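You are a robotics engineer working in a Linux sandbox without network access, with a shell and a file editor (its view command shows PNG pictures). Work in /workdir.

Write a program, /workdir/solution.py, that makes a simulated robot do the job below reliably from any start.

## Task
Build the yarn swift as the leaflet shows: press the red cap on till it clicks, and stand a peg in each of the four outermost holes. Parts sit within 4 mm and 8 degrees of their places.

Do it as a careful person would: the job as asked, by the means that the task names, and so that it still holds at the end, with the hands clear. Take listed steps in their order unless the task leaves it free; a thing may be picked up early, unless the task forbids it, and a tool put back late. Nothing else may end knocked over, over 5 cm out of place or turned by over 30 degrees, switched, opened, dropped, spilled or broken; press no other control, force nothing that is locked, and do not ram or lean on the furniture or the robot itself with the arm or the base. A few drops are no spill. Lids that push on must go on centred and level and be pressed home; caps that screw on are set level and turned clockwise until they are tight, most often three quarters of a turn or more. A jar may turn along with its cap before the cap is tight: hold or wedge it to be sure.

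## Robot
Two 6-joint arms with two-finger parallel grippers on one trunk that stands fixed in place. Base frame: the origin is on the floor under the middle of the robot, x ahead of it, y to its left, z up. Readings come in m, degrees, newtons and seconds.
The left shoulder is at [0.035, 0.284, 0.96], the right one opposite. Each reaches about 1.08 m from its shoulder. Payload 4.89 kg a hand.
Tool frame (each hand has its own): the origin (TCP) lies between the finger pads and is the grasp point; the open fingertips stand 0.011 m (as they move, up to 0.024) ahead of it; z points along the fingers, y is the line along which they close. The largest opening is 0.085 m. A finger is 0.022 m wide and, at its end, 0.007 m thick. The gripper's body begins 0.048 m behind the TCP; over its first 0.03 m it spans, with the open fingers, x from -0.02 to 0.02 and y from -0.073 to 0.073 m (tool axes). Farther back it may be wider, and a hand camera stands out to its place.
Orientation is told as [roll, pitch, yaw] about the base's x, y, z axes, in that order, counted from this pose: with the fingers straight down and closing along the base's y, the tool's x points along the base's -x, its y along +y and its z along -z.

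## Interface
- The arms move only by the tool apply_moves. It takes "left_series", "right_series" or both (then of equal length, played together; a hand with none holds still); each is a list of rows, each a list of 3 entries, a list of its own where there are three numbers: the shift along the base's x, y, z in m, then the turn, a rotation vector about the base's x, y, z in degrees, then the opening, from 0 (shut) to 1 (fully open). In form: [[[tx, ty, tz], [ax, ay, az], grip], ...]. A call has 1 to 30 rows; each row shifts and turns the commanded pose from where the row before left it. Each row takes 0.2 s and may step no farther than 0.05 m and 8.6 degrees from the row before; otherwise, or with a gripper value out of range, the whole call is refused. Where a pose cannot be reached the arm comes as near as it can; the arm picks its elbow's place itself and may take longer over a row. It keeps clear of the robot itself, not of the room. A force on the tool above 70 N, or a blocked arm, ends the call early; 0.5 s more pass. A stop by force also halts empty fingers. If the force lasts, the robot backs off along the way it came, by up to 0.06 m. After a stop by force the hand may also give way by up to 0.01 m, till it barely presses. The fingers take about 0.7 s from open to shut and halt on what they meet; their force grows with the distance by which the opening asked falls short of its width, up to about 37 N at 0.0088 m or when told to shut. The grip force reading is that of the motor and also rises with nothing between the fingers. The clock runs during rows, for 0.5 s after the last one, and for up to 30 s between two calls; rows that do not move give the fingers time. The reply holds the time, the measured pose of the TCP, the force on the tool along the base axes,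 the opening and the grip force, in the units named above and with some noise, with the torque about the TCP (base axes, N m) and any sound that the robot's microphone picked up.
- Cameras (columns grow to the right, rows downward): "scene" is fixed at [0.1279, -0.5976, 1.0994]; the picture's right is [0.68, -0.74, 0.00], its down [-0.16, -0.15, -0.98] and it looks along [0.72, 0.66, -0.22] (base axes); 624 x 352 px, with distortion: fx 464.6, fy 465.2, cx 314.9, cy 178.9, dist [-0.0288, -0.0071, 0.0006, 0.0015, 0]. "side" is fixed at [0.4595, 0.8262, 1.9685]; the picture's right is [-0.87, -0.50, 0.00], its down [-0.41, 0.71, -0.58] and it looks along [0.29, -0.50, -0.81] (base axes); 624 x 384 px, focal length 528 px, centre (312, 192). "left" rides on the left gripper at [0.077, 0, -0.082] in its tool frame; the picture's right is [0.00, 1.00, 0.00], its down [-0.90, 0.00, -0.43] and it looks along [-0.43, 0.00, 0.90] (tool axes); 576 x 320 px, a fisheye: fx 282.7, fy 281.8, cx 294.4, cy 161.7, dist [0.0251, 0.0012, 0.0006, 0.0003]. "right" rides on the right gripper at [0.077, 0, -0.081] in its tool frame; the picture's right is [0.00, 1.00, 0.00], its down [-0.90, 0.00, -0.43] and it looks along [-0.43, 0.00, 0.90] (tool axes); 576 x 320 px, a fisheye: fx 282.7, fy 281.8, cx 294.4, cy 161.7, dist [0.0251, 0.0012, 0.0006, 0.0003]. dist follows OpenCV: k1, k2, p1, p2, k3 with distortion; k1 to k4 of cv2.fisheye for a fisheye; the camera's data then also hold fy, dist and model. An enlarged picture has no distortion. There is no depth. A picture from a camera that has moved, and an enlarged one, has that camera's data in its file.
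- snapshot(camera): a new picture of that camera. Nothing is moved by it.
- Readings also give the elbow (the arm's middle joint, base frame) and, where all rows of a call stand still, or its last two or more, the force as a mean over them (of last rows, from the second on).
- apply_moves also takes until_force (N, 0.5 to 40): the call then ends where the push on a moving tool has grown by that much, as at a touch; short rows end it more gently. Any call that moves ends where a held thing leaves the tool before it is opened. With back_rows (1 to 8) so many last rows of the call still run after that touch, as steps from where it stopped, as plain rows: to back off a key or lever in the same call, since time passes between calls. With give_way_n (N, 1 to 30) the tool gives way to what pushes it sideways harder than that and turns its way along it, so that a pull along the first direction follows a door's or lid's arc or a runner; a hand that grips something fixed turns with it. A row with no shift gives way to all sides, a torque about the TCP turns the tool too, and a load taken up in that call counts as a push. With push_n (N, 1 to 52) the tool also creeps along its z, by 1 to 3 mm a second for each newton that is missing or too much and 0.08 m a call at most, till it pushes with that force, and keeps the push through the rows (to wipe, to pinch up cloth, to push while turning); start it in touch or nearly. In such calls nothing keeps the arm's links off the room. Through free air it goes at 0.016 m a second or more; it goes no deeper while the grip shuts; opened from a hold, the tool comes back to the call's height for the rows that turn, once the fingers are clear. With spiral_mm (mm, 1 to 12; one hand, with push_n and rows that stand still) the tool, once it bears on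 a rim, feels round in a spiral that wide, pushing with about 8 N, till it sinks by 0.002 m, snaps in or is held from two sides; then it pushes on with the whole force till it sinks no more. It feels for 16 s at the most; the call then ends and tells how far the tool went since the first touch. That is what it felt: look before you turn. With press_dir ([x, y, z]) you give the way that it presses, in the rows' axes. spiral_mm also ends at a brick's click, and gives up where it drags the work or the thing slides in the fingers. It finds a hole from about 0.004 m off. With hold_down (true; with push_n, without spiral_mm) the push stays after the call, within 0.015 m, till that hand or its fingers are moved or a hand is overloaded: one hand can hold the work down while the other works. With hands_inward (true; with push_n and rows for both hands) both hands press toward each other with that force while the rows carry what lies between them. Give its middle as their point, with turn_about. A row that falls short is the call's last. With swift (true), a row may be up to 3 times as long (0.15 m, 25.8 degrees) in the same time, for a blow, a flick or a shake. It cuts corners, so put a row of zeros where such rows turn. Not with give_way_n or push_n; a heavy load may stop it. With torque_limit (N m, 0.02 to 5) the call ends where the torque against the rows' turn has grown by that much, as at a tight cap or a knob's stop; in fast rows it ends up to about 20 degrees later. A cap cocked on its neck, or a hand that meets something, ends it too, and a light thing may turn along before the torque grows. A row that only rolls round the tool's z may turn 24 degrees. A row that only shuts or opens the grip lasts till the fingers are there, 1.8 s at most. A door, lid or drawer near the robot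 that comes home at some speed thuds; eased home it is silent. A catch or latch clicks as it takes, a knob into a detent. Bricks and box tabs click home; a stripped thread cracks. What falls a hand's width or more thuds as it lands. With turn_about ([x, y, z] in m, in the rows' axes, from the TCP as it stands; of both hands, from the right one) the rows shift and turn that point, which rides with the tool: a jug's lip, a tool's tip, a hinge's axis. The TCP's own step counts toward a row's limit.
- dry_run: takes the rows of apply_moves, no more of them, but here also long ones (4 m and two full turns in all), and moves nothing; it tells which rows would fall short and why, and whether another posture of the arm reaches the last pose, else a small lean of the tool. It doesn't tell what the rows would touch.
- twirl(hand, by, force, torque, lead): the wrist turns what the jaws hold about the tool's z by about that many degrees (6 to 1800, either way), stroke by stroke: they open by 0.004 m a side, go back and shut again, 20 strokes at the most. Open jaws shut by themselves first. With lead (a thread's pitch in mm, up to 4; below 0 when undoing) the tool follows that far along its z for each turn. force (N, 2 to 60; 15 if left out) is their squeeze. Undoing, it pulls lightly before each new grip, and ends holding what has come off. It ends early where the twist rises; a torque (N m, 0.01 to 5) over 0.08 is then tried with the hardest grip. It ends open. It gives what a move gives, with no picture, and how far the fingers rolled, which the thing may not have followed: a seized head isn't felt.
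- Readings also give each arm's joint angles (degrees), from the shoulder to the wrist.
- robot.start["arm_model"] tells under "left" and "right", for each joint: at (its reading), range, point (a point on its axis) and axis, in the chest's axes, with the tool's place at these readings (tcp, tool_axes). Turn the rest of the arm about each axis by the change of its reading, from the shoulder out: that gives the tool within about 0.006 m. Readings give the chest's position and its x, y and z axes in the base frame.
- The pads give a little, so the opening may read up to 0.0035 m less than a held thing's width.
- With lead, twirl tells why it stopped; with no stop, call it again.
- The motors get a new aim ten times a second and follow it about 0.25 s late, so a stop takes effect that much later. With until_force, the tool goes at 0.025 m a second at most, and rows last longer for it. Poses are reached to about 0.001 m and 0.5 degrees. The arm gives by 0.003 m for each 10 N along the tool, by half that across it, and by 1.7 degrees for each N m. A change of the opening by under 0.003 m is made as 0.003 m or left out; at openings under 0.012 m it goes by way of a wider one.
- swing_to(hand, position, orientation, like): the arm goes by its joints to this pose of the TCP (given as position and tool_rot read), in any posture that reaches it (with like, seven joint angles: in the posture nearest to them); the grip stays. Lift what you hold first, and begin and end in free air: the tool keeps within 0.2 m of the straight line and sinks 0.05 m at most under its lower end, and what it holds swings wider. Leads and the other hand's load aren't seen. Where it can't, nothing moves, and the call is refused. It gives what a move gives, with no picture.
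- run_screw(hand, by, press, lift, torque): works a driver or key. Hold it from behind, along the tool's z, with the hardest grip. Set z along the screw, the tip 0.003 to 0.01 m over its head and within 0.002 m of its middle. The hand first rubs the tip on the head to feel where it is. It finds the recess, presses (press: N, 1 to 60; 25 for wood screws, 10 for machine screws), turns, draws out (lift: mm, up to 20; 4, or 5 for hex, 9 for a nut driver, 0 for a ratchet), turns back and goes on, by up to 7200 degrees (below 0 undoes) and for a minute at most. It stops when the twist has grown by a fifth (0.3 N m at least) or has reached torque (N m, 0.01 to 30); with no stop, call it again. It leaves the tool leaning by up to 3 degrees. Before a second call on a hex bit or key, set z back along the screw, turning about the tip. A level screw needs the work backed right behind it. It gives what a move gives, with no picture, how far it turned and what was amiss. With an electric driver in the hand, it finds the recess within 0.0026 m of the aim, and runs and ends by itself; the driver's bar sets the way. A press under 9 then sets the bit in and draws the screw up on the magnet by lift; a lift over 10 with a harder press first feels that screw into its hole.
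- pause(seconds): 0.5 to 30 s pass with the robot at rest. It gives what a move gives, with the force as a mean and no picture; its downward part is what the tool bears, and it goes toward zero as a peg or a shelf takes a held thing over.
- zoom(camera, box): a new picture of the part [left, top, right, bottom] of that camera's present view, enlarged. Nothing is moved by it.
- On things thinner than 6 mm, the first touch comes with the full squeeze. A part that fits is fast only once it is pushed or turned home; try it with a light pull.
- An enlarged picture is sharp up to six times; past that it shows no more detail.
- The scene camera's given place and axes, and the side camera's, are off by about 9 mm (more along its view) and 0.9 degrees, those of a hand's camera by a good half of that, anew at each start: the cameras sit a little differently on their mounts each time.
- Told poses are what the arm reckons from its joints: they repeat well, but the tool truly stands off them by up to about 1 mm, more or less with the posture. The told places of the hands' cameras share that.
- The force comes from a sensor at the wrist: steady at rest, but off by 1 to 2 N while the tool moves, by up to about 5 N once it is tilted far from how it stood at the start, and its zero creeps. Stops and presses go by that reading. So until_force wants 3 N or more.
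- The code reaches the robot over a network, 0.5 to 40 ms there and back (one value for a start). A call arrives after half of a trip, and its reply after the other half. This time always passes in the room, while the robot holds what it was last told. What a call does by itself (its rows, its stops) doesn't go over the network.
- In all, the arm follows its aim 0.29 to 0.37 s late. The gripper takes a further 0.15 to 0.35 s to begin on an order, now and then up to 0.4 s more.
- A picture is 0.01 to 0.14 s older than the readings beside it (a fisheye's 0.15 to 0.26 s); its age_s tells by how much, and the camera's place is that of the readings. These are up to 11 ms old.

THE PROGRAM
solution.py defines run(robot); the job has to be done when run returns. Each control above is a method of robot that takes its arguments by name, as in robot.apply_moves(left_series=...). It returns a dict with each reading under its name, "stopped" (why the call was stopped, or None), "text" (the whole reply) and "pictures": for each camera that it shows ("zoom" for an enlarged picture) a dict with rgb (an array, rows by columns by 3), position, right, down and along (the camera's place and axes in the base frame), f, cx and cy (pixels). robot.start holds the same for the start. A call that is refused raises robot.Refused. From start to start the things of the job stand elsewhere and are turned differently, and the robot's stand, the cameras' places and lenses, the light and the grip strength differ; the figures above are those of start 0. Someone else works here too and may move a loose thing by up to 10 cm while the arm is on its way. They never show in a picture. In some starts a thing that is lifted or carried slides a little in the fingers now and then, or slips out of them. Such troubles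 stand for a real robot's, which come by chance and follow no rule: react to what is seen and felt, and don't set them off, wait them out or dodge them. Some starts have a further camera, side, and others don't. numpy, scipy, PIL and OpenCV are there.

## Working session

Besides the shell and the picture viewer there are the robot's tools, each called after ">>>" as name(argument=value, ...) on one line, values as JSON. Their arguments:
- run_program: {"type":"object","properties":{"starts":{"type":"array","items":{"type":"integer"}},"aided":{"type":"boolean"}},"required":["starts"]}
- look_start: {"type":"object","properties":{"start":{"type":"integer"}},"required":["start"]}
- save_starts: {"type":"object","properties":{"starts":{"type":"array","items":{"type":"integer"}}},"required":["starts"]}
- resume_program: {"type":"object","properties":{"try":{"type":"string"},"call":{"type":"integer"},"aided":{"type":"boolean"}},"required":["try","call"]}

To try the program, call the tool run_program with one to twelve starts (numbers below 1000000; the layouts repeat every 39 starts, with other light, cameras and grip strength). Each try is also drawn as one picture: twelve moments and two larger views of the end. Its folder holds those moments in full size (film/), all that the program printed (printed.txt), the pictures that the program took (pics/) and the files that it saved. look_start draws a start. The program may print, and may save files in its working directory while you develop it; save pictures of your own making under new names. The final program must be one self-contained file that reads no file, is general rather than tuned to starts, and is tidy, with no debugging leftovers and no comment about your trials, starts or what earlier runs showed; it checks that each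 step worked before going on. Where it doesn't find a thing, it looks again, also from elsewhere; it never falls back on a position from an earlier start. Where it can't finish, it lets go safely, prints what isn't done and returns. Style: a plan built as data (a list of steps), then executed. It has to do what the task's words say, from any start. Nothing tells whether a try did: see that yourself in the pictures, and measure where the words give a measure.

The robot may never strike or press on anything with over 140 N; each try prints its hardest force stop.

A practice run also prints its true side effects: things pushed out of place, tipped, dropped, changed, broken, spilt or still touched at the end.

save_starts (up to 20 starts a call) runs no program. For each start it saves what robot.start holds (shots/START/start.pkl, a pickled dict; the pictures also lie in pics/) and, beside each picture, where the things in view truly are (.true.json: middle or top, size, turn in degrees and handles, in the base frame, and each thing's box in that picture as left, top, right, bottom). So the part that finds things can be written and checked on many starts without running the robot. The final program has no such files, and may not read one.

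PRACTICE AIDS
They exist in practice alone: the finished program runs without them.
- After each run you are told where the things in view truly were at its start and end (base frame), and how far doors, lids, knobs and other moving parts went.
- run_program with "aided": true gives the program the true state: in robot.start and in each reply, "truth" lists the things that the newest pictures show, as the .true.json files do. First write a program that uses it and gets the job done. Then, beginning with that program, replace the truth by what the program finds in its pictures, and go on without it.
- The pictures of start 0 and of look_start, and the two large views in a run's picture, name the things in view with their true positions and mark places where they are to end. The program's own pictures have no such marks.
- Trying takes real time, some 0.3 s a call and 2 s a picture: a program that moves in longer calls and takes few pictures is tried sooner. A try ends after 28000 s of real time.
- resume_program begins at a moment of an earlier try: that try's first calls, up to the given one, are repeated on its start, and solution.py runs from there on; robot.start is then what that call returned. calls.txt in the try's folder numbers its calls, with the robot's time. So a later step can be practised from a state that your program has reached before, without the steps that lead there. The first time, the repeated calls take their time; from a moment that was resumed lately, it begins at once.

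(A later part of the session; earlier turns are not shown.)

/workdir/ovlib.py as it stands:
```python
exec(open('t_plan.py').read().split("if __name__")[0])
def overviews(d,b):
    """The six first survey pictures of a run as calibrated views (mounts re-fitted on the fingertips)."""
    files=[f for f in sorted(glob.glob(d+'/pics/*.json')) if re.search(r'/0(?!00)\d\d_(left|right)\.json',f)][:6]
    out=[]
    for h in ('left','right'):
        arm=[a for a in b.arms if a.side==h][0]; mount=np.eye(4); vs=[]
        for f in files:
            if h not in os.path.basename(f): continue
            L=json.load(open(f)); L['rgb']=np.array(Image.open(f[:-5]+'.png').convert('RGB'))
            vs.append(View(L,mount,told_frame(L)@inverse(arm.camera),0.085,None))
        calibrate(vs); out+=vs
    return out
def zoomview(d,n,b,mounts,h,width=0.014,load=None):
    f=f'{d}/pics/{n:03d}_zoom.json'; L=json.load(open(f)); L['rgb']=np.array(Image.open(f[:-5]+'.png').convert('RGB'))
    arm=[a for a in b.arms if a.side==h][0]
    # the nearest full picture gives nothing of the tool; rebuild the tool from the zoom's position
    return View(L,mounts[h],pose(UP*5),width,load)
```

>>> run_program(starts=[235,236,237,238,239,240,241,242,243,244,245,246], aided=false)

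```text
start 235: the program ran to its end; ended at 647 s after 275 calls; force stops 0; side effects: none; picture: runs/042_start235/film.png
truly, at the start (base frame, m): cross foot middle [0.772, 0.224, 0.763], turned 166.0 degrees; swift hub middle [0.635, -0.164, 0.761], turned -131.0 degrees; brass collar middle [0.765, -0.166, 0.757], turned -74.0 degrees; swift arm middle [0.85, 0.363, 0.768], turned 0.0 degrees; swift arm middle [0.85, 0.427, 0.768], turned 0.0 degrees; yarn peg middle [0.825, -0.18, 0.803], turned -90.0 degrees; yarn peg middle [0.825, -0.23, 0.803], turned -90.0 degrees; yarn peg middle [0.825, -0.28, 0.803], turned -90.0 degrees; yarn peg middle [0.825, -0.33, 0.803], turned -90.0 degrees; spindle cap middle [0.874, -0.342, 0.76], turned -138.0 degrees; spindle foot middle [0.835, 0.045, 0.802], turned -45.0 degrees; yarn swift project board middle [0.84, 0.045, 0.753], turned -90.0 degrees
truly, at the end (base frame, m): cross foot middle [0.836, 0.045, 0.763], turned -135.0 degrees; swift hub middle [0.836, 0.045, 0.792], turned -127.0 degrees; brass collar middle [0.835, 0.045, 0.833], turned -89.0 degrees; swift arm middle [0.835, 0.045, 0.816], turned -45.0 degrees; swift arm middle [0.835, 0.044, 0.816], turned 45.0 degrees; yarn peg middle [0.94, 0.151, 0.861], turned -72.0 degrees; yarn peg middle [0.729, -0.062, 0.861], turned -74.0 degrees; yarn peg middle [0.73, 0.151, 0.861], turned -72.0 degrees; yarn peg middle [0.941, -0.062, 0.861], turned -87.0 degrees; spindle cap middle [0.835, 0.045, 0.853], turned -108.0 degrees
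The yarn swift is built.

start 236: the program ran to its end; ended at 614 s after 266 calls; force stops 0; side effects: none; picture: runs/042_start236/film.png
truly, at the start (base frame, m): cross foot middle [0.83, 0.298, 0.763], turned 27.0 degrees; swift hub middle [0.66, -0.005, 0.764], turned 170.0 degrees; brass collar middle [0.917, -0.103, 0.757], turned -5.0 degrees; swift arm middle [0.85, 0.413, 0.768], turned 0.0 degrees; swift arm middle [0.85, 0.477, 0.768], turned 0.0 degrees; yarn peg middle [0.825, -0.13, 0.803], turned -90.0 degrees; yarn peg middle [0.825, -0.18, 0.803], turned -90.0 degrees; yarn peg middle [0.825, -0.23, 0.803], turned -90.0 degrees; yarn peg middle [0.825, -0.28, 0.803], turned -90.0 degrees; spindle cap middle [0.784, -0.405, 0.753], turned 137.0 degrees; spindle foot middle [0.835, 0.095, 0.802], turned -45.0 degrees; yarn swift project board middle [0.84, 0.095, 0.753], turned -90.0 degrees
truly, at the end (base frame, m): cross foot middle [0.835, 0.095, 0.763], turned 45.0 degrees; swift hub middle [0.835, 0.095, 0.792], turned -175.0 degrees; brass collar middle [0.835, 0.095, 0.833], turned 56.0 degrees; swift arm middle [0.835, 0.096, 0.816], turned -45.0 degrees; swift arm middle [0.835, 0.096, 0.816], turned 45.0 degrees; yarn peg middle [0.94, 0.202, 0.861], turned -58.0 degrees; yarn peg middle [0.941, -0.01, 0.861], turned -72.0 degrees; yarn peg middle [0.729, -0.011, 0.861], turned -74.0 degrees; yarn peg middle [0.728, 0.202, 0.861], turned -73.0 degrees; spindle cap middle [0.835, 0.095, 0.853], turned 11.0 degrees
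The yarn swift is built.

start 237: the program ran to its end; ended at 1407 s after 638 calls; force stops 0; side effects: none; picture: runs/042_start237/film.png
truly, at the start (base frame, m): cross foot middle [0.905, 0.28, 0.763], turned -170.0 degrees; swift hub middle [0.874, -0.392, 0.764], turned -169.0 degrees; brass collar middle [0.938, -0.196, 0.757], turned 176.0 degrees; swift arm middle [0.9, 0.363, 0.768], turned 0.0 degrees; swift arm middle [0.9, 0.427, 0.768], turned 0.0 degrees; yarn peg middle [0.875, -0.18, 0.803], turned -90.0 degrees; yarn peg middle [0.875, -0.23, 0.803], turned -90.0 degrees; yarn peg middle [0.875, -0.28, 0.803], turned -90.0 degrees; yarn peg middle [0.875, -0.33, 0.803], turned -90.0 degrees; spindle cap middle [0.739, -0.376, 0.76], turned -108.0 degrees
truly, at the end (base frame, m): cross foot middle [0.885, 0.045, 0.763], turned -135.0 degrees; swift hub middle [0.886, 0.046, 0.792], turned 161.0 degrees; brass collar middle [0.885, 0.046, 0.833], turned -140.0 degrees; swift arm middle [0.886, 0.045, 0.816], turned -46.0 degrees; swift arm middle [0.886, 0.046, 0.816], turned 45.0 degrees; yarn peg middle [0.992, 0.151, 0.861], turned -102.0 degrees; yarn peg middle [0.875, -0.23, 0.803], turned -90.0 degrees; yarn peg middle [0.875, -0.28, 0.803], turned -90.0 degrees; yarn peg middle [1.027, -0.034, 0.758], turned -64.0 degrees; spindle cap middle [0.886, 0.045, 0.853], turned -96.0 degrees
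stand peg 2: the peg 1 is not to be made out in the fingers
stand peg 2: not to be found: peg 1
stand peg 2: not to be found: peg 1
stand peg 2: not to be found: peg 1
stand peg 2: not to be found: peg 1
stand peg 2: not to be found: peg 1
stand peg 2: not to be found: peg 1
stand peg 2: not to be found: peg 1
stand peg 2: not to be found: peg 1
stand peg 2: not to be found: peg 1
stand peg 2: not to be found: peg 1
stand peg 2: not to be found: peg 1
Not done: stand peg 2; stand peg 3; stand peg 4; look over the finished swift

start 238: the program ran to its end; ended at 812 s after 347 calls; force stops 0; side effects: none; picture: runs/042_start238/film.png
truly, at the start (base frame, m): cross foot middle [0.875, 0.285, 0.763], turned 0.0 degrees; swift hub middle [0.824, -0.288, 0.764], turned -7.0 degrees; brass collar middle [0.717, 0.026, 0.757], turned -111.0 degrees; swift arm middle [0.9, 0.363, 0.768], turned 0.0 degrees; swift arm middle [0.9, 0.427, 0.768], turned 0.0 degrees; yarn peg middle [0.875, -0.18, 0.803], turned -90.0 degrees; yarn peg middle [0.875, -0.23, 0.803], turned -90.0 degrees; yarn peg middle [0.875, -0.28, 0.803], turned -90.0 degrees; yarn peg middle [0.875, -0.33, 0.803], turned -90.0 degrees; spindle cap middle [0.997, -0.095, 0.76], turned -156.0 degrees
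truly, at the end (base frame, m): cross foot middle [0.884, 0.045, 0.763], turned 45.0 degrees; swift hub middle [0.883, 0.046, 0.792], turned 23.0 degrees; brass collar middle [0.883, 0.045, 0.833], turned -109.0 degrees; swift arm middle [0.883, 0.046, 0.816], turned -42.0 degrees; swift arm middle [0.883, 0.046, 0.816], turned 47.0 degrees; yarn peg middle [0.987, 0.155, 0.861], turned -71.0 degrees; yarn peg middle [0.78, -0.064, 0.861], turned -73.0 degrees; yarn peg middle [0.773, 0.147, 0.861], turned -70.0 degrees; yarn peg middle [0.994, -0.056, 0.861], turned -85.0 degrees; spindle cap middle [0.884, 0.045, 0.853], turned 143.0 degrees
lay the first arm on, notch up: the lower arm left the fingers
slot the second arm into it: the upper arm left the fingers
The yarn swift is built.

start 239: the program ran to its end; ended at 630 s after 269 calls; force stops 0; side effects: none; picture: runs/042_start239/film.png
truly, at the start (base frame, m): cross foot middle [0.778, 0.228, 0.763], turned 0.0 degrees; swift hub middle [0.661, -0.098, 0.764], turned -148.0 degrees; brass collar middle [0.906, -0.323, 0.757], turned 123.0 degrees; swift arm middle [0.85, 0.363, 0.768], turned 0.0 degrees; swift arm middle [0.85, 0.427, 0.768], turned 0.0 degrees; yarn peg middle [0.825, -0.18, 0.803], turned -90.0 degrees; yarn peg middle [0.825, -0.23, 0.803], turned -90.0 degrees; yarn peg middle [0.825, -0.28, 0.803], turned -90.0 degrees; yarn peg middle [0.825, -0.33, 0.803], turned -90.0 degrees; spindle cap middle [0.773, -0.257, 0.76], turned 38.0 degrees; spindle foot middle [0.835, 0.045, 0.802], turned -45.0 degrees; yarn swift project board middle [0.84, 0.045, 0.753], turned -90.0 degrees
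truly, at the end (base frame, m): cross foot middle [0.834, 0.045, 0.763], turned 45.0 degrees; swift hub middle [0.834, 0.045, 0.792], turned -132.0 degrees; brass collar middle [0.834, 0.045, 0.833], turned 140.0 degrees; swift arm middle [0.834, 0.045, 0.816], turned -45.0 degrees; swift arm middle [0.834, 0.044, 0.816], turned 46.0 degrees; yarn peg middle [0.937, 0.153, 0.861], turned -72.0 degrees; yarn peg middle [0.73, -0.064, 0.861], turned -73.0 degrees; yarn peg middle [0.728, 0.15, 0.861], turned -72.0 degrees; yarn peg middle [0.94, -0.061, 0.861], turned -86.0 degrees; spindle cap middle [0.834, 0.045, 0.853], turned 36.0 degrees
The yarn swift is built.

start 240: the program ran to its end; ended at 657 s after 268 calls; force stops 0; side effects: none; picture: runs/042_start240/film.png
truly, at the start (base frame, m): cross foot middle [0.737, 0.23, 0.762], turned -17.0 degrees; swift hub middle [0.898, -0.135, 0.764], turned 59.0 degrees; brass collar middle [0.764, -0.34, 0.757], turned 123.0 degrees; swift arm middle [0.85, 0.363, 0.768], turned 0.0 degrees; swift arm middle [0.85, 0.427, 0.768], turned 0.0 degrees; yarn peg middle [0.825, -0.18, 0.803], turned -90.0 degrees; yarn peg middle [0.825, -0.23, 0.803], turned -90.0 degrees; yarn peg middle [0.825, -0.28, 0.803], turned -90.0 degrees; yarn peg middle [0.825, -0.33, 0.803], turned -90.0 degrees; spindle cap middle [0.652, -0.299, 0.76], turned 93.0 degrees; spindle foot middle [0.835, 0.045, 0.802], turned -45.0 degrees; yarn swift project board middle [0.84, 0.045, 0.753], turned -90.0 degrees
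truly, at the end (base frame, m): cross foot middle [0.835, 0.045, 0.763], turned 45.0 degrees; swift hub middle [0.837, 0.045, 0.792], turned 88.0 degrees; brass collar middle [0.836, 0.045, 0.833], turned 168.0 degrees; swift arm middle [0.836, 0.045, 0.816], turned -45.0 degrees; swift arm middle [0.836, 0.045, 0.816], turned 45.0 degrees; yarn peg middle [0.943, 0.151, 0.861], turned -76.0 degrees; yarn peg middle [0.73, -0.061, 0.861], turned -76.0 degrees; yarn peg middle [0.731, 0.151, 0.861], turned -73.0 degrees; yarn peg middle [0.942, -0.062, 0.861], turned -79.0 degrees; spindle cap middle [0.836, 0.045, 0.853], turned 123.0 degrees
The yarn swift is built.

start 241: the program ran to its end; ended at 627 s after 270 calls; force stops 0; side effects: none; picture: runs/042_start241/film.png
truly, at the start (base frame, m): cross foot middle [0.718, 0.276, 0.762], turned -169.0 degrees; swift hub middle [0.656, -0.227, 0.764], turned -47.0 degrees; brass collar middle [0.674, -0.392, 0.757], turned 0.0 degrees; swift arm middle [0.85, 0.363, 0.768], turned 0.0 degrees; swift arm middle [0.85, 0.427, 0.768], turned 0.0 degrees; yarn peg middle [0.825, -0.18, 0.803], turned -90.0 degrees; yarn peg middle [0.825, -0.23, 0.803], turned -90.0 degrees; yarn peg middle [0.825, -0.28, 0.803], turned -90.0 degrees; yarn peg middle [0.825, -0.33, 0.803], turned -90.0 degrees; spindle cap middle [0.908, -0.136, 0.76], turned -143.0 degrees; spindle foot middle [0.835, 0.045, 0.802], turned -45.0 degrees; yarn swift project board middle [0.84, 0.045, 0.753], turned -90.0 degrees
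truly, at the end (base frame, m): cross foot middle [0.834, 0.045, 0.763], turned -135.0 degrees; swift hub middle [0.834, 0.045, 0.792], turned -17.0 degrees; brass collar middle [0.834, 0.045, 0.833], turned 60.0 degrees; swift arm middle [0.834, 0.045, 0.816], turned -45.0 degrees; swift arm middle [0.834, 0.045, 0.816], turned 46.0 degrees; yarn peg middle [0.939, 0.152, 0.861], turned -72.0 degrees; yarn peg middle [0.73, -0.063, 0.861], turned -74.0 degrees; yarn peg middle [0.728, 0.15, 0.861], turned -73.0 degrees; yarn peg middle [0.941, -0.06, 0.861], turned -87.0 degrees; spindle cap middle [0.834, 0.045, 0.853], turned -112.0 degrees
The yarn swift is built.

start 242: the program ran to its end; ended at 823 s after 357 calls; force stops 0; side effects: none; picture: runs/042_start242/film.png
truly, at the start (base frame, m): cross foot middle [0.756, 0.207, 0.762], turned -176.0 degrees; swift hub middle [0.891, -0.182, 0.764], turned 38.0 degrees; brass collar middle [0.663, -0.279, 0.757], turned 90.0 degrees; swift arm middle [0.85, 0.313, 0.768], turned 0.0 degrees; swift arm middle [0.85, 0.377, 0.768], turned 0.0 degrees; yarn peg middle [0.825, -0.23, 0.803], turned -90.0 degrees; yarn peg middle [0.825, -0.28, 0.803], turned -90.0 degrees; yarn peg middle [0.825, -0.33, 0.803], turned -90.0 degrees; yarn peg middle [0.825, -0.38, 0.803], turned -90.0 degrees; spindle cap middle [0.779, -0.186, 0.76], turned 78.0 degrees; spindle foot middle [0.835, -0.005, 0.802], turned -45.0 degrees; yarn swift project board middle [0.84, -0.005, 0.753], turned -90.0 degrees
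truly, at the end (base frame, m): cross foot middle [0.833, -0.004, 0.763], turned -135.0 degrees; swift hub middle [0.832, -0.004, 0.792], turned 48.0 degrees; brass collar middle [0.832, -0.004, 0.833], turned 122.0 degrees; swift arm middle [0.833, -0.005, 0.816], turned -44.0 degrees; swift arm middle [0.833, -0.005, 0.816], turned 47.0 degrees; yarn peg middle [0.935, 0.105, 0.861], turned -54.0 degrees; yarn peg middle [0.941, -0.109, 0.861], turned -53.0 degrees; yarn peg middle [0.726, 0.1, 0.861], turned -47.0 degrees; yarn peg middle [0.732, -0.115, 0.861], turned -72.0 degrees; spindle cap middle [0.833, -0.004, 0.853], turned 92.0 degrees
slide the hub on: the hub left the fingers
slide the collar on: the collar left the fingers
The yarn swift is built.

start 243: the program ran to its end; ended at 646 s after 276 calls; force stops 0; side effects: none; picture: runs/042_start243/film.png
truly, at the start (base frame, m): cross foot middle [0.796, 0.211, 0.763], turned -169.0 degrees; swift hub middle [0.685, -0.309, 0.764], turned -112.0 degrees; brass collar middle [0.639, -0.185, 0.753], turned 48.0 degrees; swift arm middle [0.85, 0.363, 0.768], turned 0.0 degrees; swift arm middle [0.85, 0.427, 0.768], turned 0.0 degrees; yarn peg middle [0.825, -0.18, 0.803], turned -90.0 degrees; yarn peg middle [0.825, -0.23, 0.803], turned -90.0 degrees; yarn peg middle [0.825, -0.28, 0.803], turned -90.0 degrees; yarn peg middle [0.825, -0.33, 0.803], turned -90.0 degrees; spindle cap middle [0.899, -0.188, 0.76], turned -22.0 degrees; spindle foot middle [0.835, 0.045, 0.802], turned -45.0 degrees; yarn swift project board middle [0.84, 0.045, 0.753], turned -90.0 degrees
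truly, at the end (base frame, m): cross foot middle [0.835, 0.045, 0.763], turned -135.0 degrees; swift hub middle [0.834, 0.044, 0.792], turned -98.0 degrees; brass collar middle [0.835, 0.045, 0.833], turned -3.0 degrees; swift arm middle [0.835, 0.045, 0.816], turned -45.0 degrees; swift arm middle [0.835, 0.045, 0.816], turned 43.0 degrees; yarn peg middle [0.944, 0.147, 0.861], turned -77.0 degrees; yarn peg middle [0.727, -0.058, 0.861], turned -77.0 degrees; yarn peg middle [0.73, 0.151, 0.861], turned -73.0 degrees; yarn peg middle [0.941, -0.062, 0.861], turned -92.0 degrees; spindle cap middle [0.835, 0.045, 0.853], turned 25.0 degrees
The yarn swift is built.

start 244: the program ran to its end; ended at 618 s after 266 calls; force stops 0; side effects: none; picture: runs/042_start244/film.png
truly, at the start (base frame, m): cross foot middle [0.871, 0.233, 0.763], turned 162.0 degrees; swift hub middle [0.766, -0.136, 0.764], turned 61.0 degrees; brass collar middle [0.686, -0.082, 0.757], turned -178.0 degrees; swift arm middle [0.85, 0.363, 0.768], turned 0.0 degrees; swift arm middle [0.85, 0.427, 0.768], turned 0.0 degrees; yarn peg middle [0.825, -0.18, 0.803], turned -90.0 degrees; yarn peg middle [0.825, -0.23, 0.803], turned -90.0 degrees; yarn peg middle [0.825, -0.28, 0.803], turned -90.0 degrees; yarn peg middle [0.825, -0.33, 0.803], turned -90.0 degrees; spindle cap middle [0.929, -0.264, 0.76], turned -123.0 degrees; spindle foot middle [0.835, 0.045, 0.802], turned -45.0 degrees
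truly, at the end (base frame, m): cross foot middle [0.834, 0.045, 0.763], turned -135.0 degrees; swift hub middle [0.834, 0.045, 0.792], turned 77.0 degrees; brass collar middle [0.834, 0.045, 0.833], turned 122.0 degrees; swift arm middle [0.834, 0.045, 0.816], turned -44.0 degrees; swift arm middle [0.834, 0.044, 0.816], turned 45.0 degrees; yarn peg middle [0.939, 0.152, 0.861], turned -72.0 degrees; yarn peg middle [0.729, -0.062, 0.861], turned -74.0 degrees; yarn peg middle [0.727, 0.149, 0.861], turned -72.0 degrees; yarn peg middle [0.941, -0.061, 0.861], turned -87.0 degrees; spindle cap middle [0.834, 0.045, 0.853], turned -65.0 degrees
The yarn swift is built.

start 245: the program ran to its end; ended at 827 s after 349 calls; force stops 0; side effects: none; picture: runs/042_start245/film.png
truly, at the start (base frame, m): cross foot middle [0.906, 0.249, 0.763], turned -1.0 degrees; swift hub middle [0.884, -0.355, 0.764], turned -65.0 degrees; brass collar middle [0.923, -0.263, 0.757], turned -128.0 degrees; swift arm middle [0.85, 0.363, 0.768], turned 0.0 degrees; swift arm middle [0.85, 0.427, 0.768], turned 0.0 degrees; yarn peg middle [0.825, -0.18, 0.803], turned -90.0 degrees; yarn peg middle [0.825, -0.23, 0.803], turned -90.0 degrees; yarn peg middle [0.825, -0.28, 0.803], turned -90.0 degrees; yarn peg middle [0.825, -0.33, 0.803], turned -90.0 degrees; spindle cap middle [0.909, -0.204, 0.76], turned 125.0 degrees; spindle foot middle [0.835, 0.045, 0.802], turned -45.0 degrees
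truly, at the end (base frame, m): cross foot middle [0.835, 0.045, 0.763], turned 45.0 degrees; swift hub middle [0.835, 0.045, 0.792], turned -35.0 degrees; brass collar middle [0.835, 0.045, 0.833], turned -106.0 degrees; swift arm middle [0.835, 0.045, 0.816], turned -45.0 degrees; swift arm middle [0.835, 0.045, 0.816], turned 45.0 degrees; yarn peg middle [0.941, 0.151, 0.861], turned -73.0 degrees; yarn peg middle [0.728, -0.061, 0.861], turned -75.0 degrees; yarn peg middle [0.729, 0.152, 0.861], turned -73.0 degrees; yarn peg middle [0.94, -0.062, 0.861], turned -89.0 degrees; spindle cap middle [0.835, 0.045, 0.853], turned -162.0 degrees
lay the first arm on, notch up: the lower arm left the fingers
slide the collar on: the collar is not where it was
The yarn swift is built.

start 246: the program ran to its end; ended at 730 s after 326 calls; force stops 0; side effects: none; picture: runs/042_start246/film.png
truly, at the start (base frame, m): cross foot middle [0.825, 0.185, 0.763], turned 0.0 degrees; swift hub middle [0.887, -0.425, 0.764], turned -51.0 degrees; brass collar middle [0.912, -0.318, 0.757], turned -81.0 degrees; swift arm middle [0.85, 0.263, 0.768], turned 0.0 degrees; swift arm middle [0.85, 0.327, 0.768], turned 0.0 degrees; yarn peg middle [0.825, -0.28, 0.803], turned -90.0 degrees; yarn peg middle [0.825, -0.33, 0.803], turned -90.0 degrees; yarn peg middle [0.825, -0.38, 0.803], turned -90.0 degrees; yarn peg middle [0.825, -0.43, 0.803], turned -90.0 degrees; spindle cap middle [0.75, -0.206, 0.76], turned 34.0 degrees; spindle foot middle [0.835, -0.055, 0.802], turned -45.0 degrees; yarn swift project board middle [0.84, -0.055, 0.753], turned -90.0 degrees
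truly, at the end (base frame, m): cross foot middle [0.835, -0.054, 0.763], turned 45.0 degrees; swift hub middle [0.834, -0.055, 0.792], turned -7.0 degrees; brass collar middle [0.835, -0.055, 0.833], turned -66.0 degrees; swift arm middle [0.835, -0.055, 0.816], turned -45.0 degrees; swift arm middle [0.835, -0.055, 0.816], turned 44.0 degrees; yarn peg middle [0.942, 0.05, 0.861], turned -48.0 degrees; yarn peg middle [0.94, -0.162, 0.861], turned -62.0 degrees; yarn peg middle [0.73, 0.052, 0.861], turned -48.0 degrees; yarn peg middle [0.728, -0.16, 0.861], turned -63.0 degrees; spindle cap middle [0.835, -0.055, 0.853], turned 94.0 degrees
slot the cross foot into the spindle foot: the cross foot is not where it was
The yarn swift is built.
```

View /workdir/runs/042_start237/film.png

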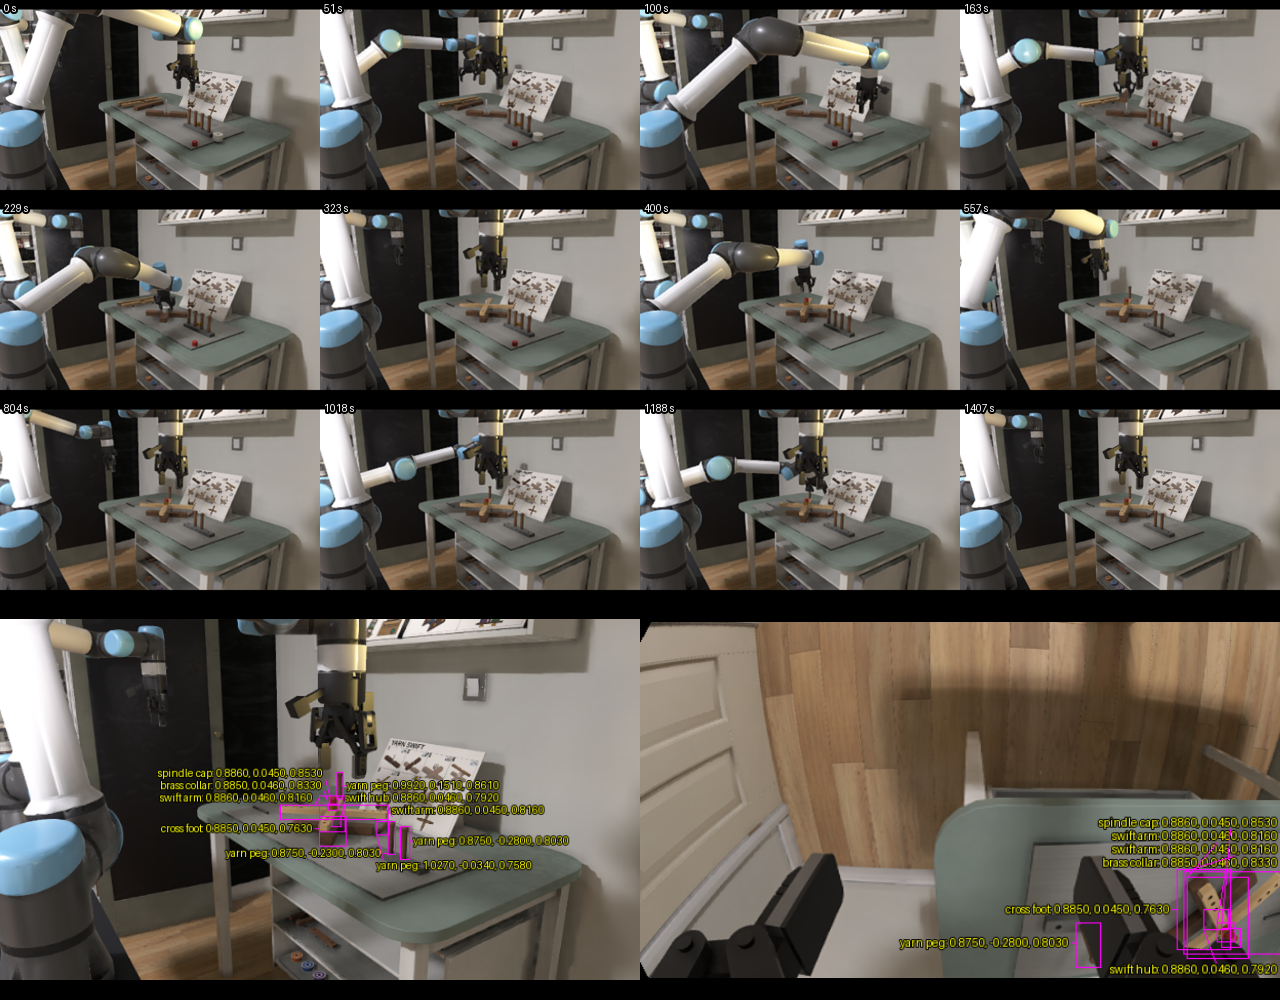

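```bash
cd /workdir; ls runs/042_start237/pics | wc -l; grep -n "snapshot" runs/042_start237/calls.txt | head -40; ls runs/042_start237/pics | tail -130 | grep png | tr '\n' ' '; cat src/c_survey.py
```

```text
524
3:3 4.6 s snapshot
5:5 6.9 s snapshot
7:7 9.2 s snapshot
10:10 15.2 s snapshot
12:12 17.4 s snapshot
14:14 19.8 s snapshot
226:226 524.8 s snapshot
228:228 527.1 s snapshot
230:230 529.4 s snapshot
234:234 536.6 s snapshot
236:236 539.0 s snapshot
238:238 541.3 s snapshot
240:240 546.8 s snapshot
242:242 549.1 s snapshot
244:244 551.5 s snapshot
247:247 557.5 s snapshot
249:249 559.8 s snapshot
251:251 562.1 s snapshot
264:264 618.8 s snapshot
266:266 621.1 s snapshot
268:268 623.4 s snapshot
271:271 628.6 s snapshot
273:273 631.0 s snapshot
275:275 633.3 s snapshot
277:277 638.8 s snapshot
279:279 641.1 s snapshot
281:281 643.5 s snapshot
284:284 649.5 s snapshot
286:286 651.8 s snapshot
288:288 654.1 s snapshot
296:296 668.7 s snapshot
298:298 671.0 s snapshot
300:300 673.3 s snapshot
303:303 679.0 s snapshot
305:305 681.3 s snapshot
307:307 683.6 s snapshot
318:318 710.7 s snapshot
320:320 713.0 s snapshot
322:322 715.4 s snapshot
325:325 721.0 s snapshot
549_right.png 551_right.png 555_left.png 557_left.png 559_left.png 561_left.png 563_left.png 565_left.png 568_right.png 570_right.png 572_right.png 573_zoom.png 574_zoom.png 576_zoom.png 578_zoom.png 580_right.png 582_right.png 584_right.png 587_left.png 589_left.png 591_left.png 594_zoom.png 596_zoom.png 598_left.png 600_left.png 602_left.png 605_right.png 607_right.png 609_right.png 612_zoom.png 614_zoom.png 619_zoom.png 621_zoom.png 623_right.png 625_right.png 627_right.png 630_left.png 632_left.png 634_left.png 636_left.png 638_left.png 640_left.png 643_right.png 645_right.png 647_right.png 650_zoom.png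 652_zoom.png 657_zoom.png 659_zoom.png 661_right.png 663_right.png 665_right.png 668_left.png 670_left.png 672_left.png 674_left.png 676_left.png 678_left.png 681_right.png 683_right.png 685_right.png 686_zoom.png 687_zoom.png 689_zoom.png 691_zoom.png 

# ---------------------------------------------------------------- finding things on the table

CELL = 3 * MM
MAP_X, MAP_Y = np.arange(0.45, 1.2, CELL), np.arange(-0.7, 0.7, CELL)
TINT_OF_LOG_RGB = np.array([[1, -1, 0], [0, 1, -1], [1 / 9, 1 / 9, 1 / 9]], np.float32).T
TINTS = {"dark wood": (0.25, 0.18, -0.07), "light wood": (0.17, 0.26, 0.03), "brass": (0.2, 0.65, -0.04),
         "red": (0.6, 0.0, -0.08), "white": (0.0, 0.0, 0.13)}


def map_points(height):
    return np.stack(np.meshgrid(MAP_X, MAP_Y, [height], indexing="ij"), -1)[:, :, 0]


def contrast_kernel(outline, gap, band, solid=True):
    """Averages a map inside the outline (or along its inner edge) and subtracts the band around it."""
    half = int((np.abs(outline).max() + gap + band) / CELL) + 2
    inside = np.zeros((2 * half + 1,) * 2, np.uint8)
    cv2.fillConvexPoly(inside, cv2.convexHull(np.round(outline[:, 1::-1] / CELL + half).astype(np.int32)), 1)
    away = (ndimage.distance_transform_edt(1 - inside) - ndimage.distance_transform_edt(inside)) * CELL
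    core, ring = (away < 0) & (solid | (away >= -band)), (away > gap) & (away <= gap + band)
    return (core / core.sum() - ring / ring.sum()).astype(np.float32)


class Survey:
    """Overview pictures merged into colour maps of the table as seen from above."""

    def __init__(self, views, height):
        self.views, self.height, self.background = views, height, 0
        self.pictures = [self.tinted(view) for view in views]
        coarse = cv2.resize(self.merged(height), None, fx=1 / 6, fy=1 / 6, interpolation=cv2.INTER_AREA)
        self.background = cv2.resize(ndimage.median_filter(coarse, (13, 15, 1)), (len(MAP_Y), len(MAP_X)))

    def tinted(self, view):
        """The picture's tints against its commonest one, with a fourth channel that is zero on the fingers."""
        free = np.ones(view.rgb.shape[:2], np.float32)
        for centre, radius in zip(view.fingers, view.finger_radii):
            size = 1.3 * radius / MM * view.pixels_per_mm(centre) + 2
            cv2.circle(free, view.pixels(centre).astype(int).tolist(), int(size), 0, -1)
        picture = np.dstack([np.log(view.rgb + 4) @ TINT_OF_LOG_RGB, free])
        middle = sample(picture, view.pixels(map_points(self.height)[75:185:3, 100:370:3]))
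        picture[..., :3] -= np.median(middle[middle[..., 3] > 0.99], 0)[:3]
        return picture

    def merged(self, height, known=()):
        """The cells' tints against their surroundings, from the pictures in which no known thing covers them."""
        points, total, weights = map_points(height), 0, 1e-6
        for view, picture in zip(self.views, self.pictures):
            picture = picture.copy()
            for thing in known:
                hull = cv2.convexHull(view.pixels(thing.outline()).astype(np.int32))
                cv2.polylines(cv2.fillConvexPoly(picture, hull, 0), [hull], True, 0, 3)
            seen = sample(picture, view.pixels(points))
            weight = (seen[..., 3:] > 0.99) * unit(view.eye - points)[..., 2:] ** 4
            total, weights = total + weight * (seen[..., :3] - self.background), weights + weight
        return (total / weights).astype(np.float32)

    def likeness(self, colour, heights, known):
        """From 0 to 1, how much each cell has this colour at all of these heights over the board."""
        tints = np.mean([self.merged(self.height + height, known) for height in heights], 0)
        wanted = np.array(TINTS[colour], np.float32)
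        strength = np.clip(tints @ wanted / (wanted @ wanted), 0, 1)
        return (strength * np.clip((unit(tints) @ unit(wanted) - 0.6) / 0.3, 0, 1)).astype(np.float32)

    def board(self, shape):
        """The board's pose: it is less green than the table round it."""
        redness = np.clip(self.merged(self.height)[..., 0], -0.08, 0.05)
        best = (-np.inf, None)
        for yaw in np.arange(-30, 31, 1.5):
            kernel = contrast_kernel(shape.edges[:, 0] @ turn(UP * yaw).T, 0, 15 * MM, solid=False)
            scores = cv2.filter2D(redness, -1, kernel, borderType=cv2.BORDER_CONSTANT)
            row, column = np.unravel_index(scores.argmax(), scores.shape)
            if scores.max() > best[0]:
                best = (scores.max(), level((MAP_X[row], MAP_Y[column], self.height - shape.height / 2), yaw))
        return best[1]

    def spots(self, thing, stance, allowed, known):
        """Scores and places on the board of what looks like the thing in this stance, among the allowed cells."""
        outline = thing.shape.edges[:, 0] @ stance.T
        rise = -outline[:, 2].min()
        heights = np.arange(0.5, 2, 0.4) * rise if rise > 30 * MM else [rise + 9 * MM]
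        likeness = self.likeness(thing.colour, heights, known)
        length, width = np.ptp(outline[:, :2], axis=0)
        yaws = np.arange(-90, 90, 4) if length > 1.5 * width else [0]
        outline *= 0.85 if length < 0.06 else 1
        kernels = (contrast_kernel(outline @ turn(UP * yaw).T, 10 * MM, 12 * MM) for yaw in yaws)
        scores = np.stack([cv2.filter2D(likeness, -1, kernel) for kernel in kernels])
        best = scores.max(0) * allowed
        peaks = np.argwhere((best == ndimage.maximum_filter(best, 15)) & (best > 0.12))
        headings = np.take(yaws, scores.argmax(0))
        return [(best[row, column], level((MAP_X[row], MAP_Y[column], self.height), headings[row, column]))
                for row, column in peaks]
```

```bash
cd /workdir && sed -n 205,300p runs/042_start237/calls.txt | awk '{printf "%s:%s:%s ", $1,$2,$4}'; echo; ls runs/042_start237/pics | grep png | awk -F_ '$1>=215 && $1<=330' | tr '\n' ' '; cat mont.py; cat dev.py | head -60; cat t_m31.py
```

```text
205:479.5:apply_moves 206:479.5:zoom 207:482.8:apply_moves 208:482.8:zoom 209:490.3:apply_moves 210:494.1:apply_moves 211:494.2:zoom 212:498.7:apply_moves 213:500.1:apply_moves 214:502.2:apply_moves 215:506.3:apply_moves 216:506.4:zoom 217:509.1:apply_moves 218:510.3:apply_moves 219:512.2:apply_moves 220:513.7:apply_moves 221:513.8:zoom 222:516.3:apply_moves 223:516.4:zoom 224:522.9:apply_moves 225:524.8:apply_moves 226:524.8:snapshot 227:527.1:apply_moves 228:527.1:snapshot 229:529.4:apply_moves 230:529.4:snapshot 231:531.5:apply_moves 232:534.8:apply_moves 233:536.6:apply_moves 234:536.6:snapshot 235:539.0:apply_moves 236:539.0:snapshot 237:541.3:apply_moves 238:541.3:snapshot 239:546.8:apply_moves 240:546.8:snapshot 241:549.1:apply_moves 242:549.1:snapshot 243:551.4:apply_moves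 244:551.5:snapshot 245:553.8:apply_moves 246:557.5:apply_moves 247:557.5:snapshot 248:559.8:apply_moves 249:559.8:snapshot 250:562.1:apply_moves 251:562.1:snapshot 252:566.2:apply_moves 253:570.9:apply_moves 254:571.0:zoom 255:573.8:apply_moves 256:573.8:zoom 257:600.2:apply_moves 258:605.4:apply_moves 259:609.7:apply_moves 260:609.7:zoom 261:612.9:apply_moves 262:613.0:zoom 263:618.8:apply_moves 264:618.8:snapshot 265:621.1:apply_moves 266:621.1:snapshot 267:623.4:apply_moves 268:623.4:snapshot 269:625.3:apply_moves 270:628.6:apply_moves 271:628.6:snapshot 272:630.9:apply_moves 273:631.0:snapshot 274:633.3:apply_moves 275:633.3:snapshot 276:638.8:apply_moves 277:638.8:snapshot 278:641.1:apply_moves 279:641.1:snapshot 280:643.4:apply_moves 281:643.5:snapshot 282:645.8:apply_moves 283:649.5:apply_moves 284:649.5:snapshot 285:651.8:apply_moves 286:651.8:snapshot 287:654.1:apply_moves 288:654.1:snapshot 289:656.0:zoom 290:656.5:zoom 291:659.9:apply_moves 292:659.9:zoom 293:662.5:apply_moves 294:662.5:zoom 295:668.7:apply_moves 296:668.7:snapshot 297:671.0:apply_moves 298:671.0:snapshot 299:673.3:apply_moves 300:673.3:snapshot 
222_zoom.png 224_zoom.png 227_zoom.png 233_zoom.png 239_zoom.png 243_zoom.png 245_zoom.png 248_zoom.png 254_zoom.png 259_zoom.png 261_zoom.png 264_right.png 266_right.png 269_right.png 273_left.png 275_left.png 277_left.png 279_left.png 281_left.png 283_left.png 287_right.png 289_right.png 291_right.png 294_zoom.png 296_zoom.png 301_zoom.png 303_zoom.png 305_right.png 307_right.png 309_right.png 312_left.png 314_left.png 317_left.png 319_left.png 321_left.png 323_left.png 326_right.png 328_right.png 330_right.png import sys
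from PIL import Image, ImageDraw
def mont(out, files, cols=2, scale=1.0):
    ims=[Image.open(f).convert('RGB') for f in files]
    ims=[i.resize((int(i.width*scale),int(i.height*scale)),Image.LANCZOS) for i in ims]
    w=max(i.width for i in ims); h=max(i.height for i in ims)
    rows=(len(ims)+cols-1)//cols
    M=Image.new('RGB',(w*cols,h*rows))
    for k,(i,f) in enumerate(zip(ims,files)):
        d=ImageDraw.Draw(i); d.text((2,2),f[-28:],fill=(255,255,0))
        M.paste(i,((k%cols)*w,(k//cols)*h))
    M.save(out)
if __name__=='__main__':
    mont(sys.argv[1],sys.argv[4:],int(sys.argv[2]),float(sys.argv[3]))
import glob,pickle,sys,time
for f in sorted(glob.glob('/workdir/src/[a-f]_*.py')): exec(compile(open(f).read(),f,'exec'))
np.set_printoptions(precision=2,suppress=True,linewidth=170)
def draw(view,thing,others=(),img=None):
    im=view.lens['rgb'].copy() if img is None else img
    rows,out=view.edges(thing,others)
    if len(rows):
        px,n=view.trace(thing.pose,rows)
        off,cl=view.nearest_edges(px,n,3)
        for p,o,c in zip(px,off,cl):
            col=(0,255,0) if c>0 and abs(o)<0.8+0.15*view.pixels_per_mm(thing.pose[:3,3]) else (255,0,255)
            cv2.circle(im,(int(p[0]*16),int(p[1]*16)),20,col,-1,cv2.LINE_AA,4)
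    return im
def sheet(ims,fn,cols=4,s=0.8):
    ims=[cv2.resize(i,None,fx=s,fy=s,interpolation=cv2.INTER_AREA) for i in ims]
    h=max(i.shape[0] for i in ims); w=max(i.shape[1] for i in ims)
    M=np.zeros((h*((len(ims)+cols-1)//cols),w*cols,3),'u1')
    for k,i in enumerate(ims): M[k//cols*h:k//cols*h+i.shape[0],k%cols*w:k%cols*w+i.shape[1]]=i
    cv2.imwrite(fn,M[...,::-1])
def oldview(p,mounts):
    h=p['cam']; st=p['state']
    return View(p,mounts[h],pose(st[h+'_position'],Rotation.from_euler('xyz',st[h+'_tool_rot'],degrees=True).as_matrix()@FINGERS_DOWN),st[h+'_grip_width'],None)
def show(T): return f"{T[:3,3]*1e3} yaw {heading(T[:3,0]):.2f} tilt {tilt(T):.2f}"
import os,json,re
from PIL import Image
class Run:
    """Rebuilds the views and fits of a dev run."""
    def __init__(s,d):
        s.d=d if '/' in d else 'runs/'+d; s.fits=pickle.load(open(s.d+'/fits.pkl','rb')); s.pics={}
        for f in sorted(glob.glob(s.d+'/pics/*.json')):
            if 'true' not in f: s.pics[f]=json.load(open(f))
    def view(s,m):
        L=m['lens']
        best=min(s.pics,key=lambda f:np.abs(np.array(s.pics[f]['position'])-L['position']).sum()*1e3+np.abs(np.array(s.pics[f]['along'])-L['along']).sum()*100+abs(s.pics[f]['f']-L['f'])+abs(s.pics[f]['cx']-L['cx'])+1e-4*abs(int(os.path.basename(f).split('_')[0])-L['n']))
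        v=View(dict(L,rgb=np.array(Image.open(best[:-5]+'.png').convert('RGB'))),m['mount'].copy(),m['tool'],m['width'],m.get('load') and Thing(globals()[m['load'][0]],m['load'][1])); v.file=best; return v
    def fit(s,i):
        f=s.fits[i]; sh=lambda k: globals()[k] if isinstance(k,str) else Block(*k)
        return dict(views=[s.view(m) for m in f['views']],shape=sh(f['shape']),guess=f['guess'],spread=f['spread'],others=[Thing(sh(k),p) for k,p in f['others']],axes=f['axes'])
    def draw(s,i):
        a=s.fit(i); return [draw(v,Thing(a['shape'],s.fits[i]['pose']),a['others']) for v in a['views']]
exec(open('ovlib.py').read())
d='runs/031_start31'; b=world(31); T={n:p.pose for n,p in b.parts.items()}; b.fixtures=[]
for n,P in T.items(): print(n,show(P))
V=overviews(d,b); b.maps=Survey(V,.749)
pegs=sorted(b.pegs,key=lambda p:np.linalg.norm(p.pose[:2,3]-(.875,-.23))); miss=pegs[0]
rows=[]
def crop(m):
    i0,i1=np.searchsorted(MAP_X,(.70,1.05)); j0,j1=np.searchsorted(MAP_Y,(-.42,-.08))
    m=(np.clip(m,0,1)*255).astype('u1'); im=np.dstack([m]*3)
    im=cv2.resize(im[i0:i1,j0:j1],None,fx=4,fy=4,interpolation=cv2.INTER_NEAREST)
    for n,P in T.items():
        cv2.circle(im,(int((P[1,3]-MAP_Y[j0])/CELL*4+2),int((P[0,3]-MAP_X[i0])/CELL*4+2)),4,(255,0,0) if n==miss.name else (0,255,0),-1)
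    return im[::-1,::-1]
ims=[]
for kn in ([p for p in b.parts.values() if p is not miss and p.name not in('hub','collar','cap')],[p for p in b.parts.values() if p is not miss]):
    ims.append(crop(b.maps.likeness('dark wood',np.arange(.5,2,.4)*.052,kn)))
ims+= [V[i].lens['rgb'] for i in range(6)]
sheet(ims,'tmp/m31.png',cols=3,s=1)
```

```bash
cd /workdir && P=runs/042_start237/pics && python3 mont.py tmp/m237.png 3 0.9 $P/254_zoom.png $P/259_zoom.png $P/261_zoom.png $P/264_right.png $P/266_right.png $P/269_right.png $P/273_left.png $P/275_left.png $P/277_left.png $P/294_zoom.png $P/296_zoom.png $P/301_zoom.png; cat ovlib.py; cat t_map.py
```

```text
exec(open('t_plan.py').read().split("if __name__")[0])
def overviews(d,b):
    """The six first survey pictures of a run as calibrated views (mounts re-fitted on the fingertips)."""
    files=[f for f in sorted(glob.glob(d+'/pics/*.json')) if re.search(r'/0(?!00)\d\d_(left|right)\.json',f)][:6]
    out=[]
    for h in ('left','right'):
        arm=[a for a in b.arms if a.side==h][0]; mount=np.eye(4); vs=[]
        for f in files:
            if h not in os.path.basename(f): continue
            L=json.load(open(f)); L['rgb']=np.array(Image.open(f[:-5]+'.png').convert('RGB'))
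            vs.append(View(L,mount,told_frame(L)@inverse(arm.camera),0.085,None))
        calibrate(vs); out+=vs
    return out
def zoomview(d,n,b,mounts,h,width=0.014,load=None):
    f=f'{d}/pics/{n:03d}_zoom.json'; L=json.load(open(f)); L['rgb']=np.array(Image.open(f[:-5]+'.png').convert('RGB'))
    arm=[a for a in b.arms if a.side==h][0]
    # the nearest full picture gives nothing of the tool; rebuild the tool from the zoom's position
    return View(L,mounts[h],pose(UP*5),width,load)
exec(open('t_plan.py').read().split("if __name__")[0])
import io,contextlib,copy as cp
Builder.transfer=fake; Builder.lose=lambda s,p:None
def swing(self,angle):
    self.put(self.rotor[0],self.rotor[0].pose@level(0,angle)); self.note='r'
Builder.swing_rotor=swing
def drag(self,way,shift): self.put(way.part,pose(shift)@way.part.pose); self.note='d'
Builder.drag=drag
name,stance=sys.argv[1:3]; rng=np.random.default_rng(0)
for s in map(int,sys.argv[3:]):
    b=world(s); b.t=time.time(); steps=[st for st in PLAN[3:-3] if st.action not in (Builder.press_cap,Builder.align_rotor)]
    idx=[i for i,st in enumerate(steps) if st.details==((name,) if name!='peg' else (4,))][0]
    with contextlib.redirect_stdout(io.StringIO()):
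        for st in steps[:idx]:
            for _ in range(4):
                if not st.is_done(b,*st.details): st.action(b,*st.details)
    part=b.parts[name] if name!='peg' else [p for p in b.pegs if not p.seat][0]; st=steps[idx]
    keep={p:(p.pose,p.seat) for p in b.parts.values()}; S=dict(over=OVERTURNED,lying=LYING[0],up=UPRIGHT)[stance]
    print(name,stance,s,b.foot.pose[:2,3])
    for x in np.arange(.15,-.23,-.06):
        row=''
        for y in np.arange(0,-.45,-.04):
            for p,(a,c) in keep.items(): p.pose,p.seat,p.spare=a,c,SPARE
            xy=b.foot.pose[:2,3]+(x,y); on=b.board.distance(np.r_[xy,.745][None])[0]<0
            P=level((*xy,.749 if on else .741),rng.uniform(-180,180))@b.standing(part,S)
            if min(o.distance(Thing(part.shape,P).outline()).min() for o in b.others(part))<.006: row+=' .'; continue
            part.pose=P; n=0; b.note=''
            try:
                with contextlib.redirect_stdout(io.StringIO()):
                    while not st.is_done(b,*st.details) and n<7: st.action(b,*st.details); n+=1
                row+=(b.note or ' ')+(str(n) if n<7 else 'L')
            except Setback: row+=' X'
        print(f"{x:5.2f}",row,flush=True)
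```

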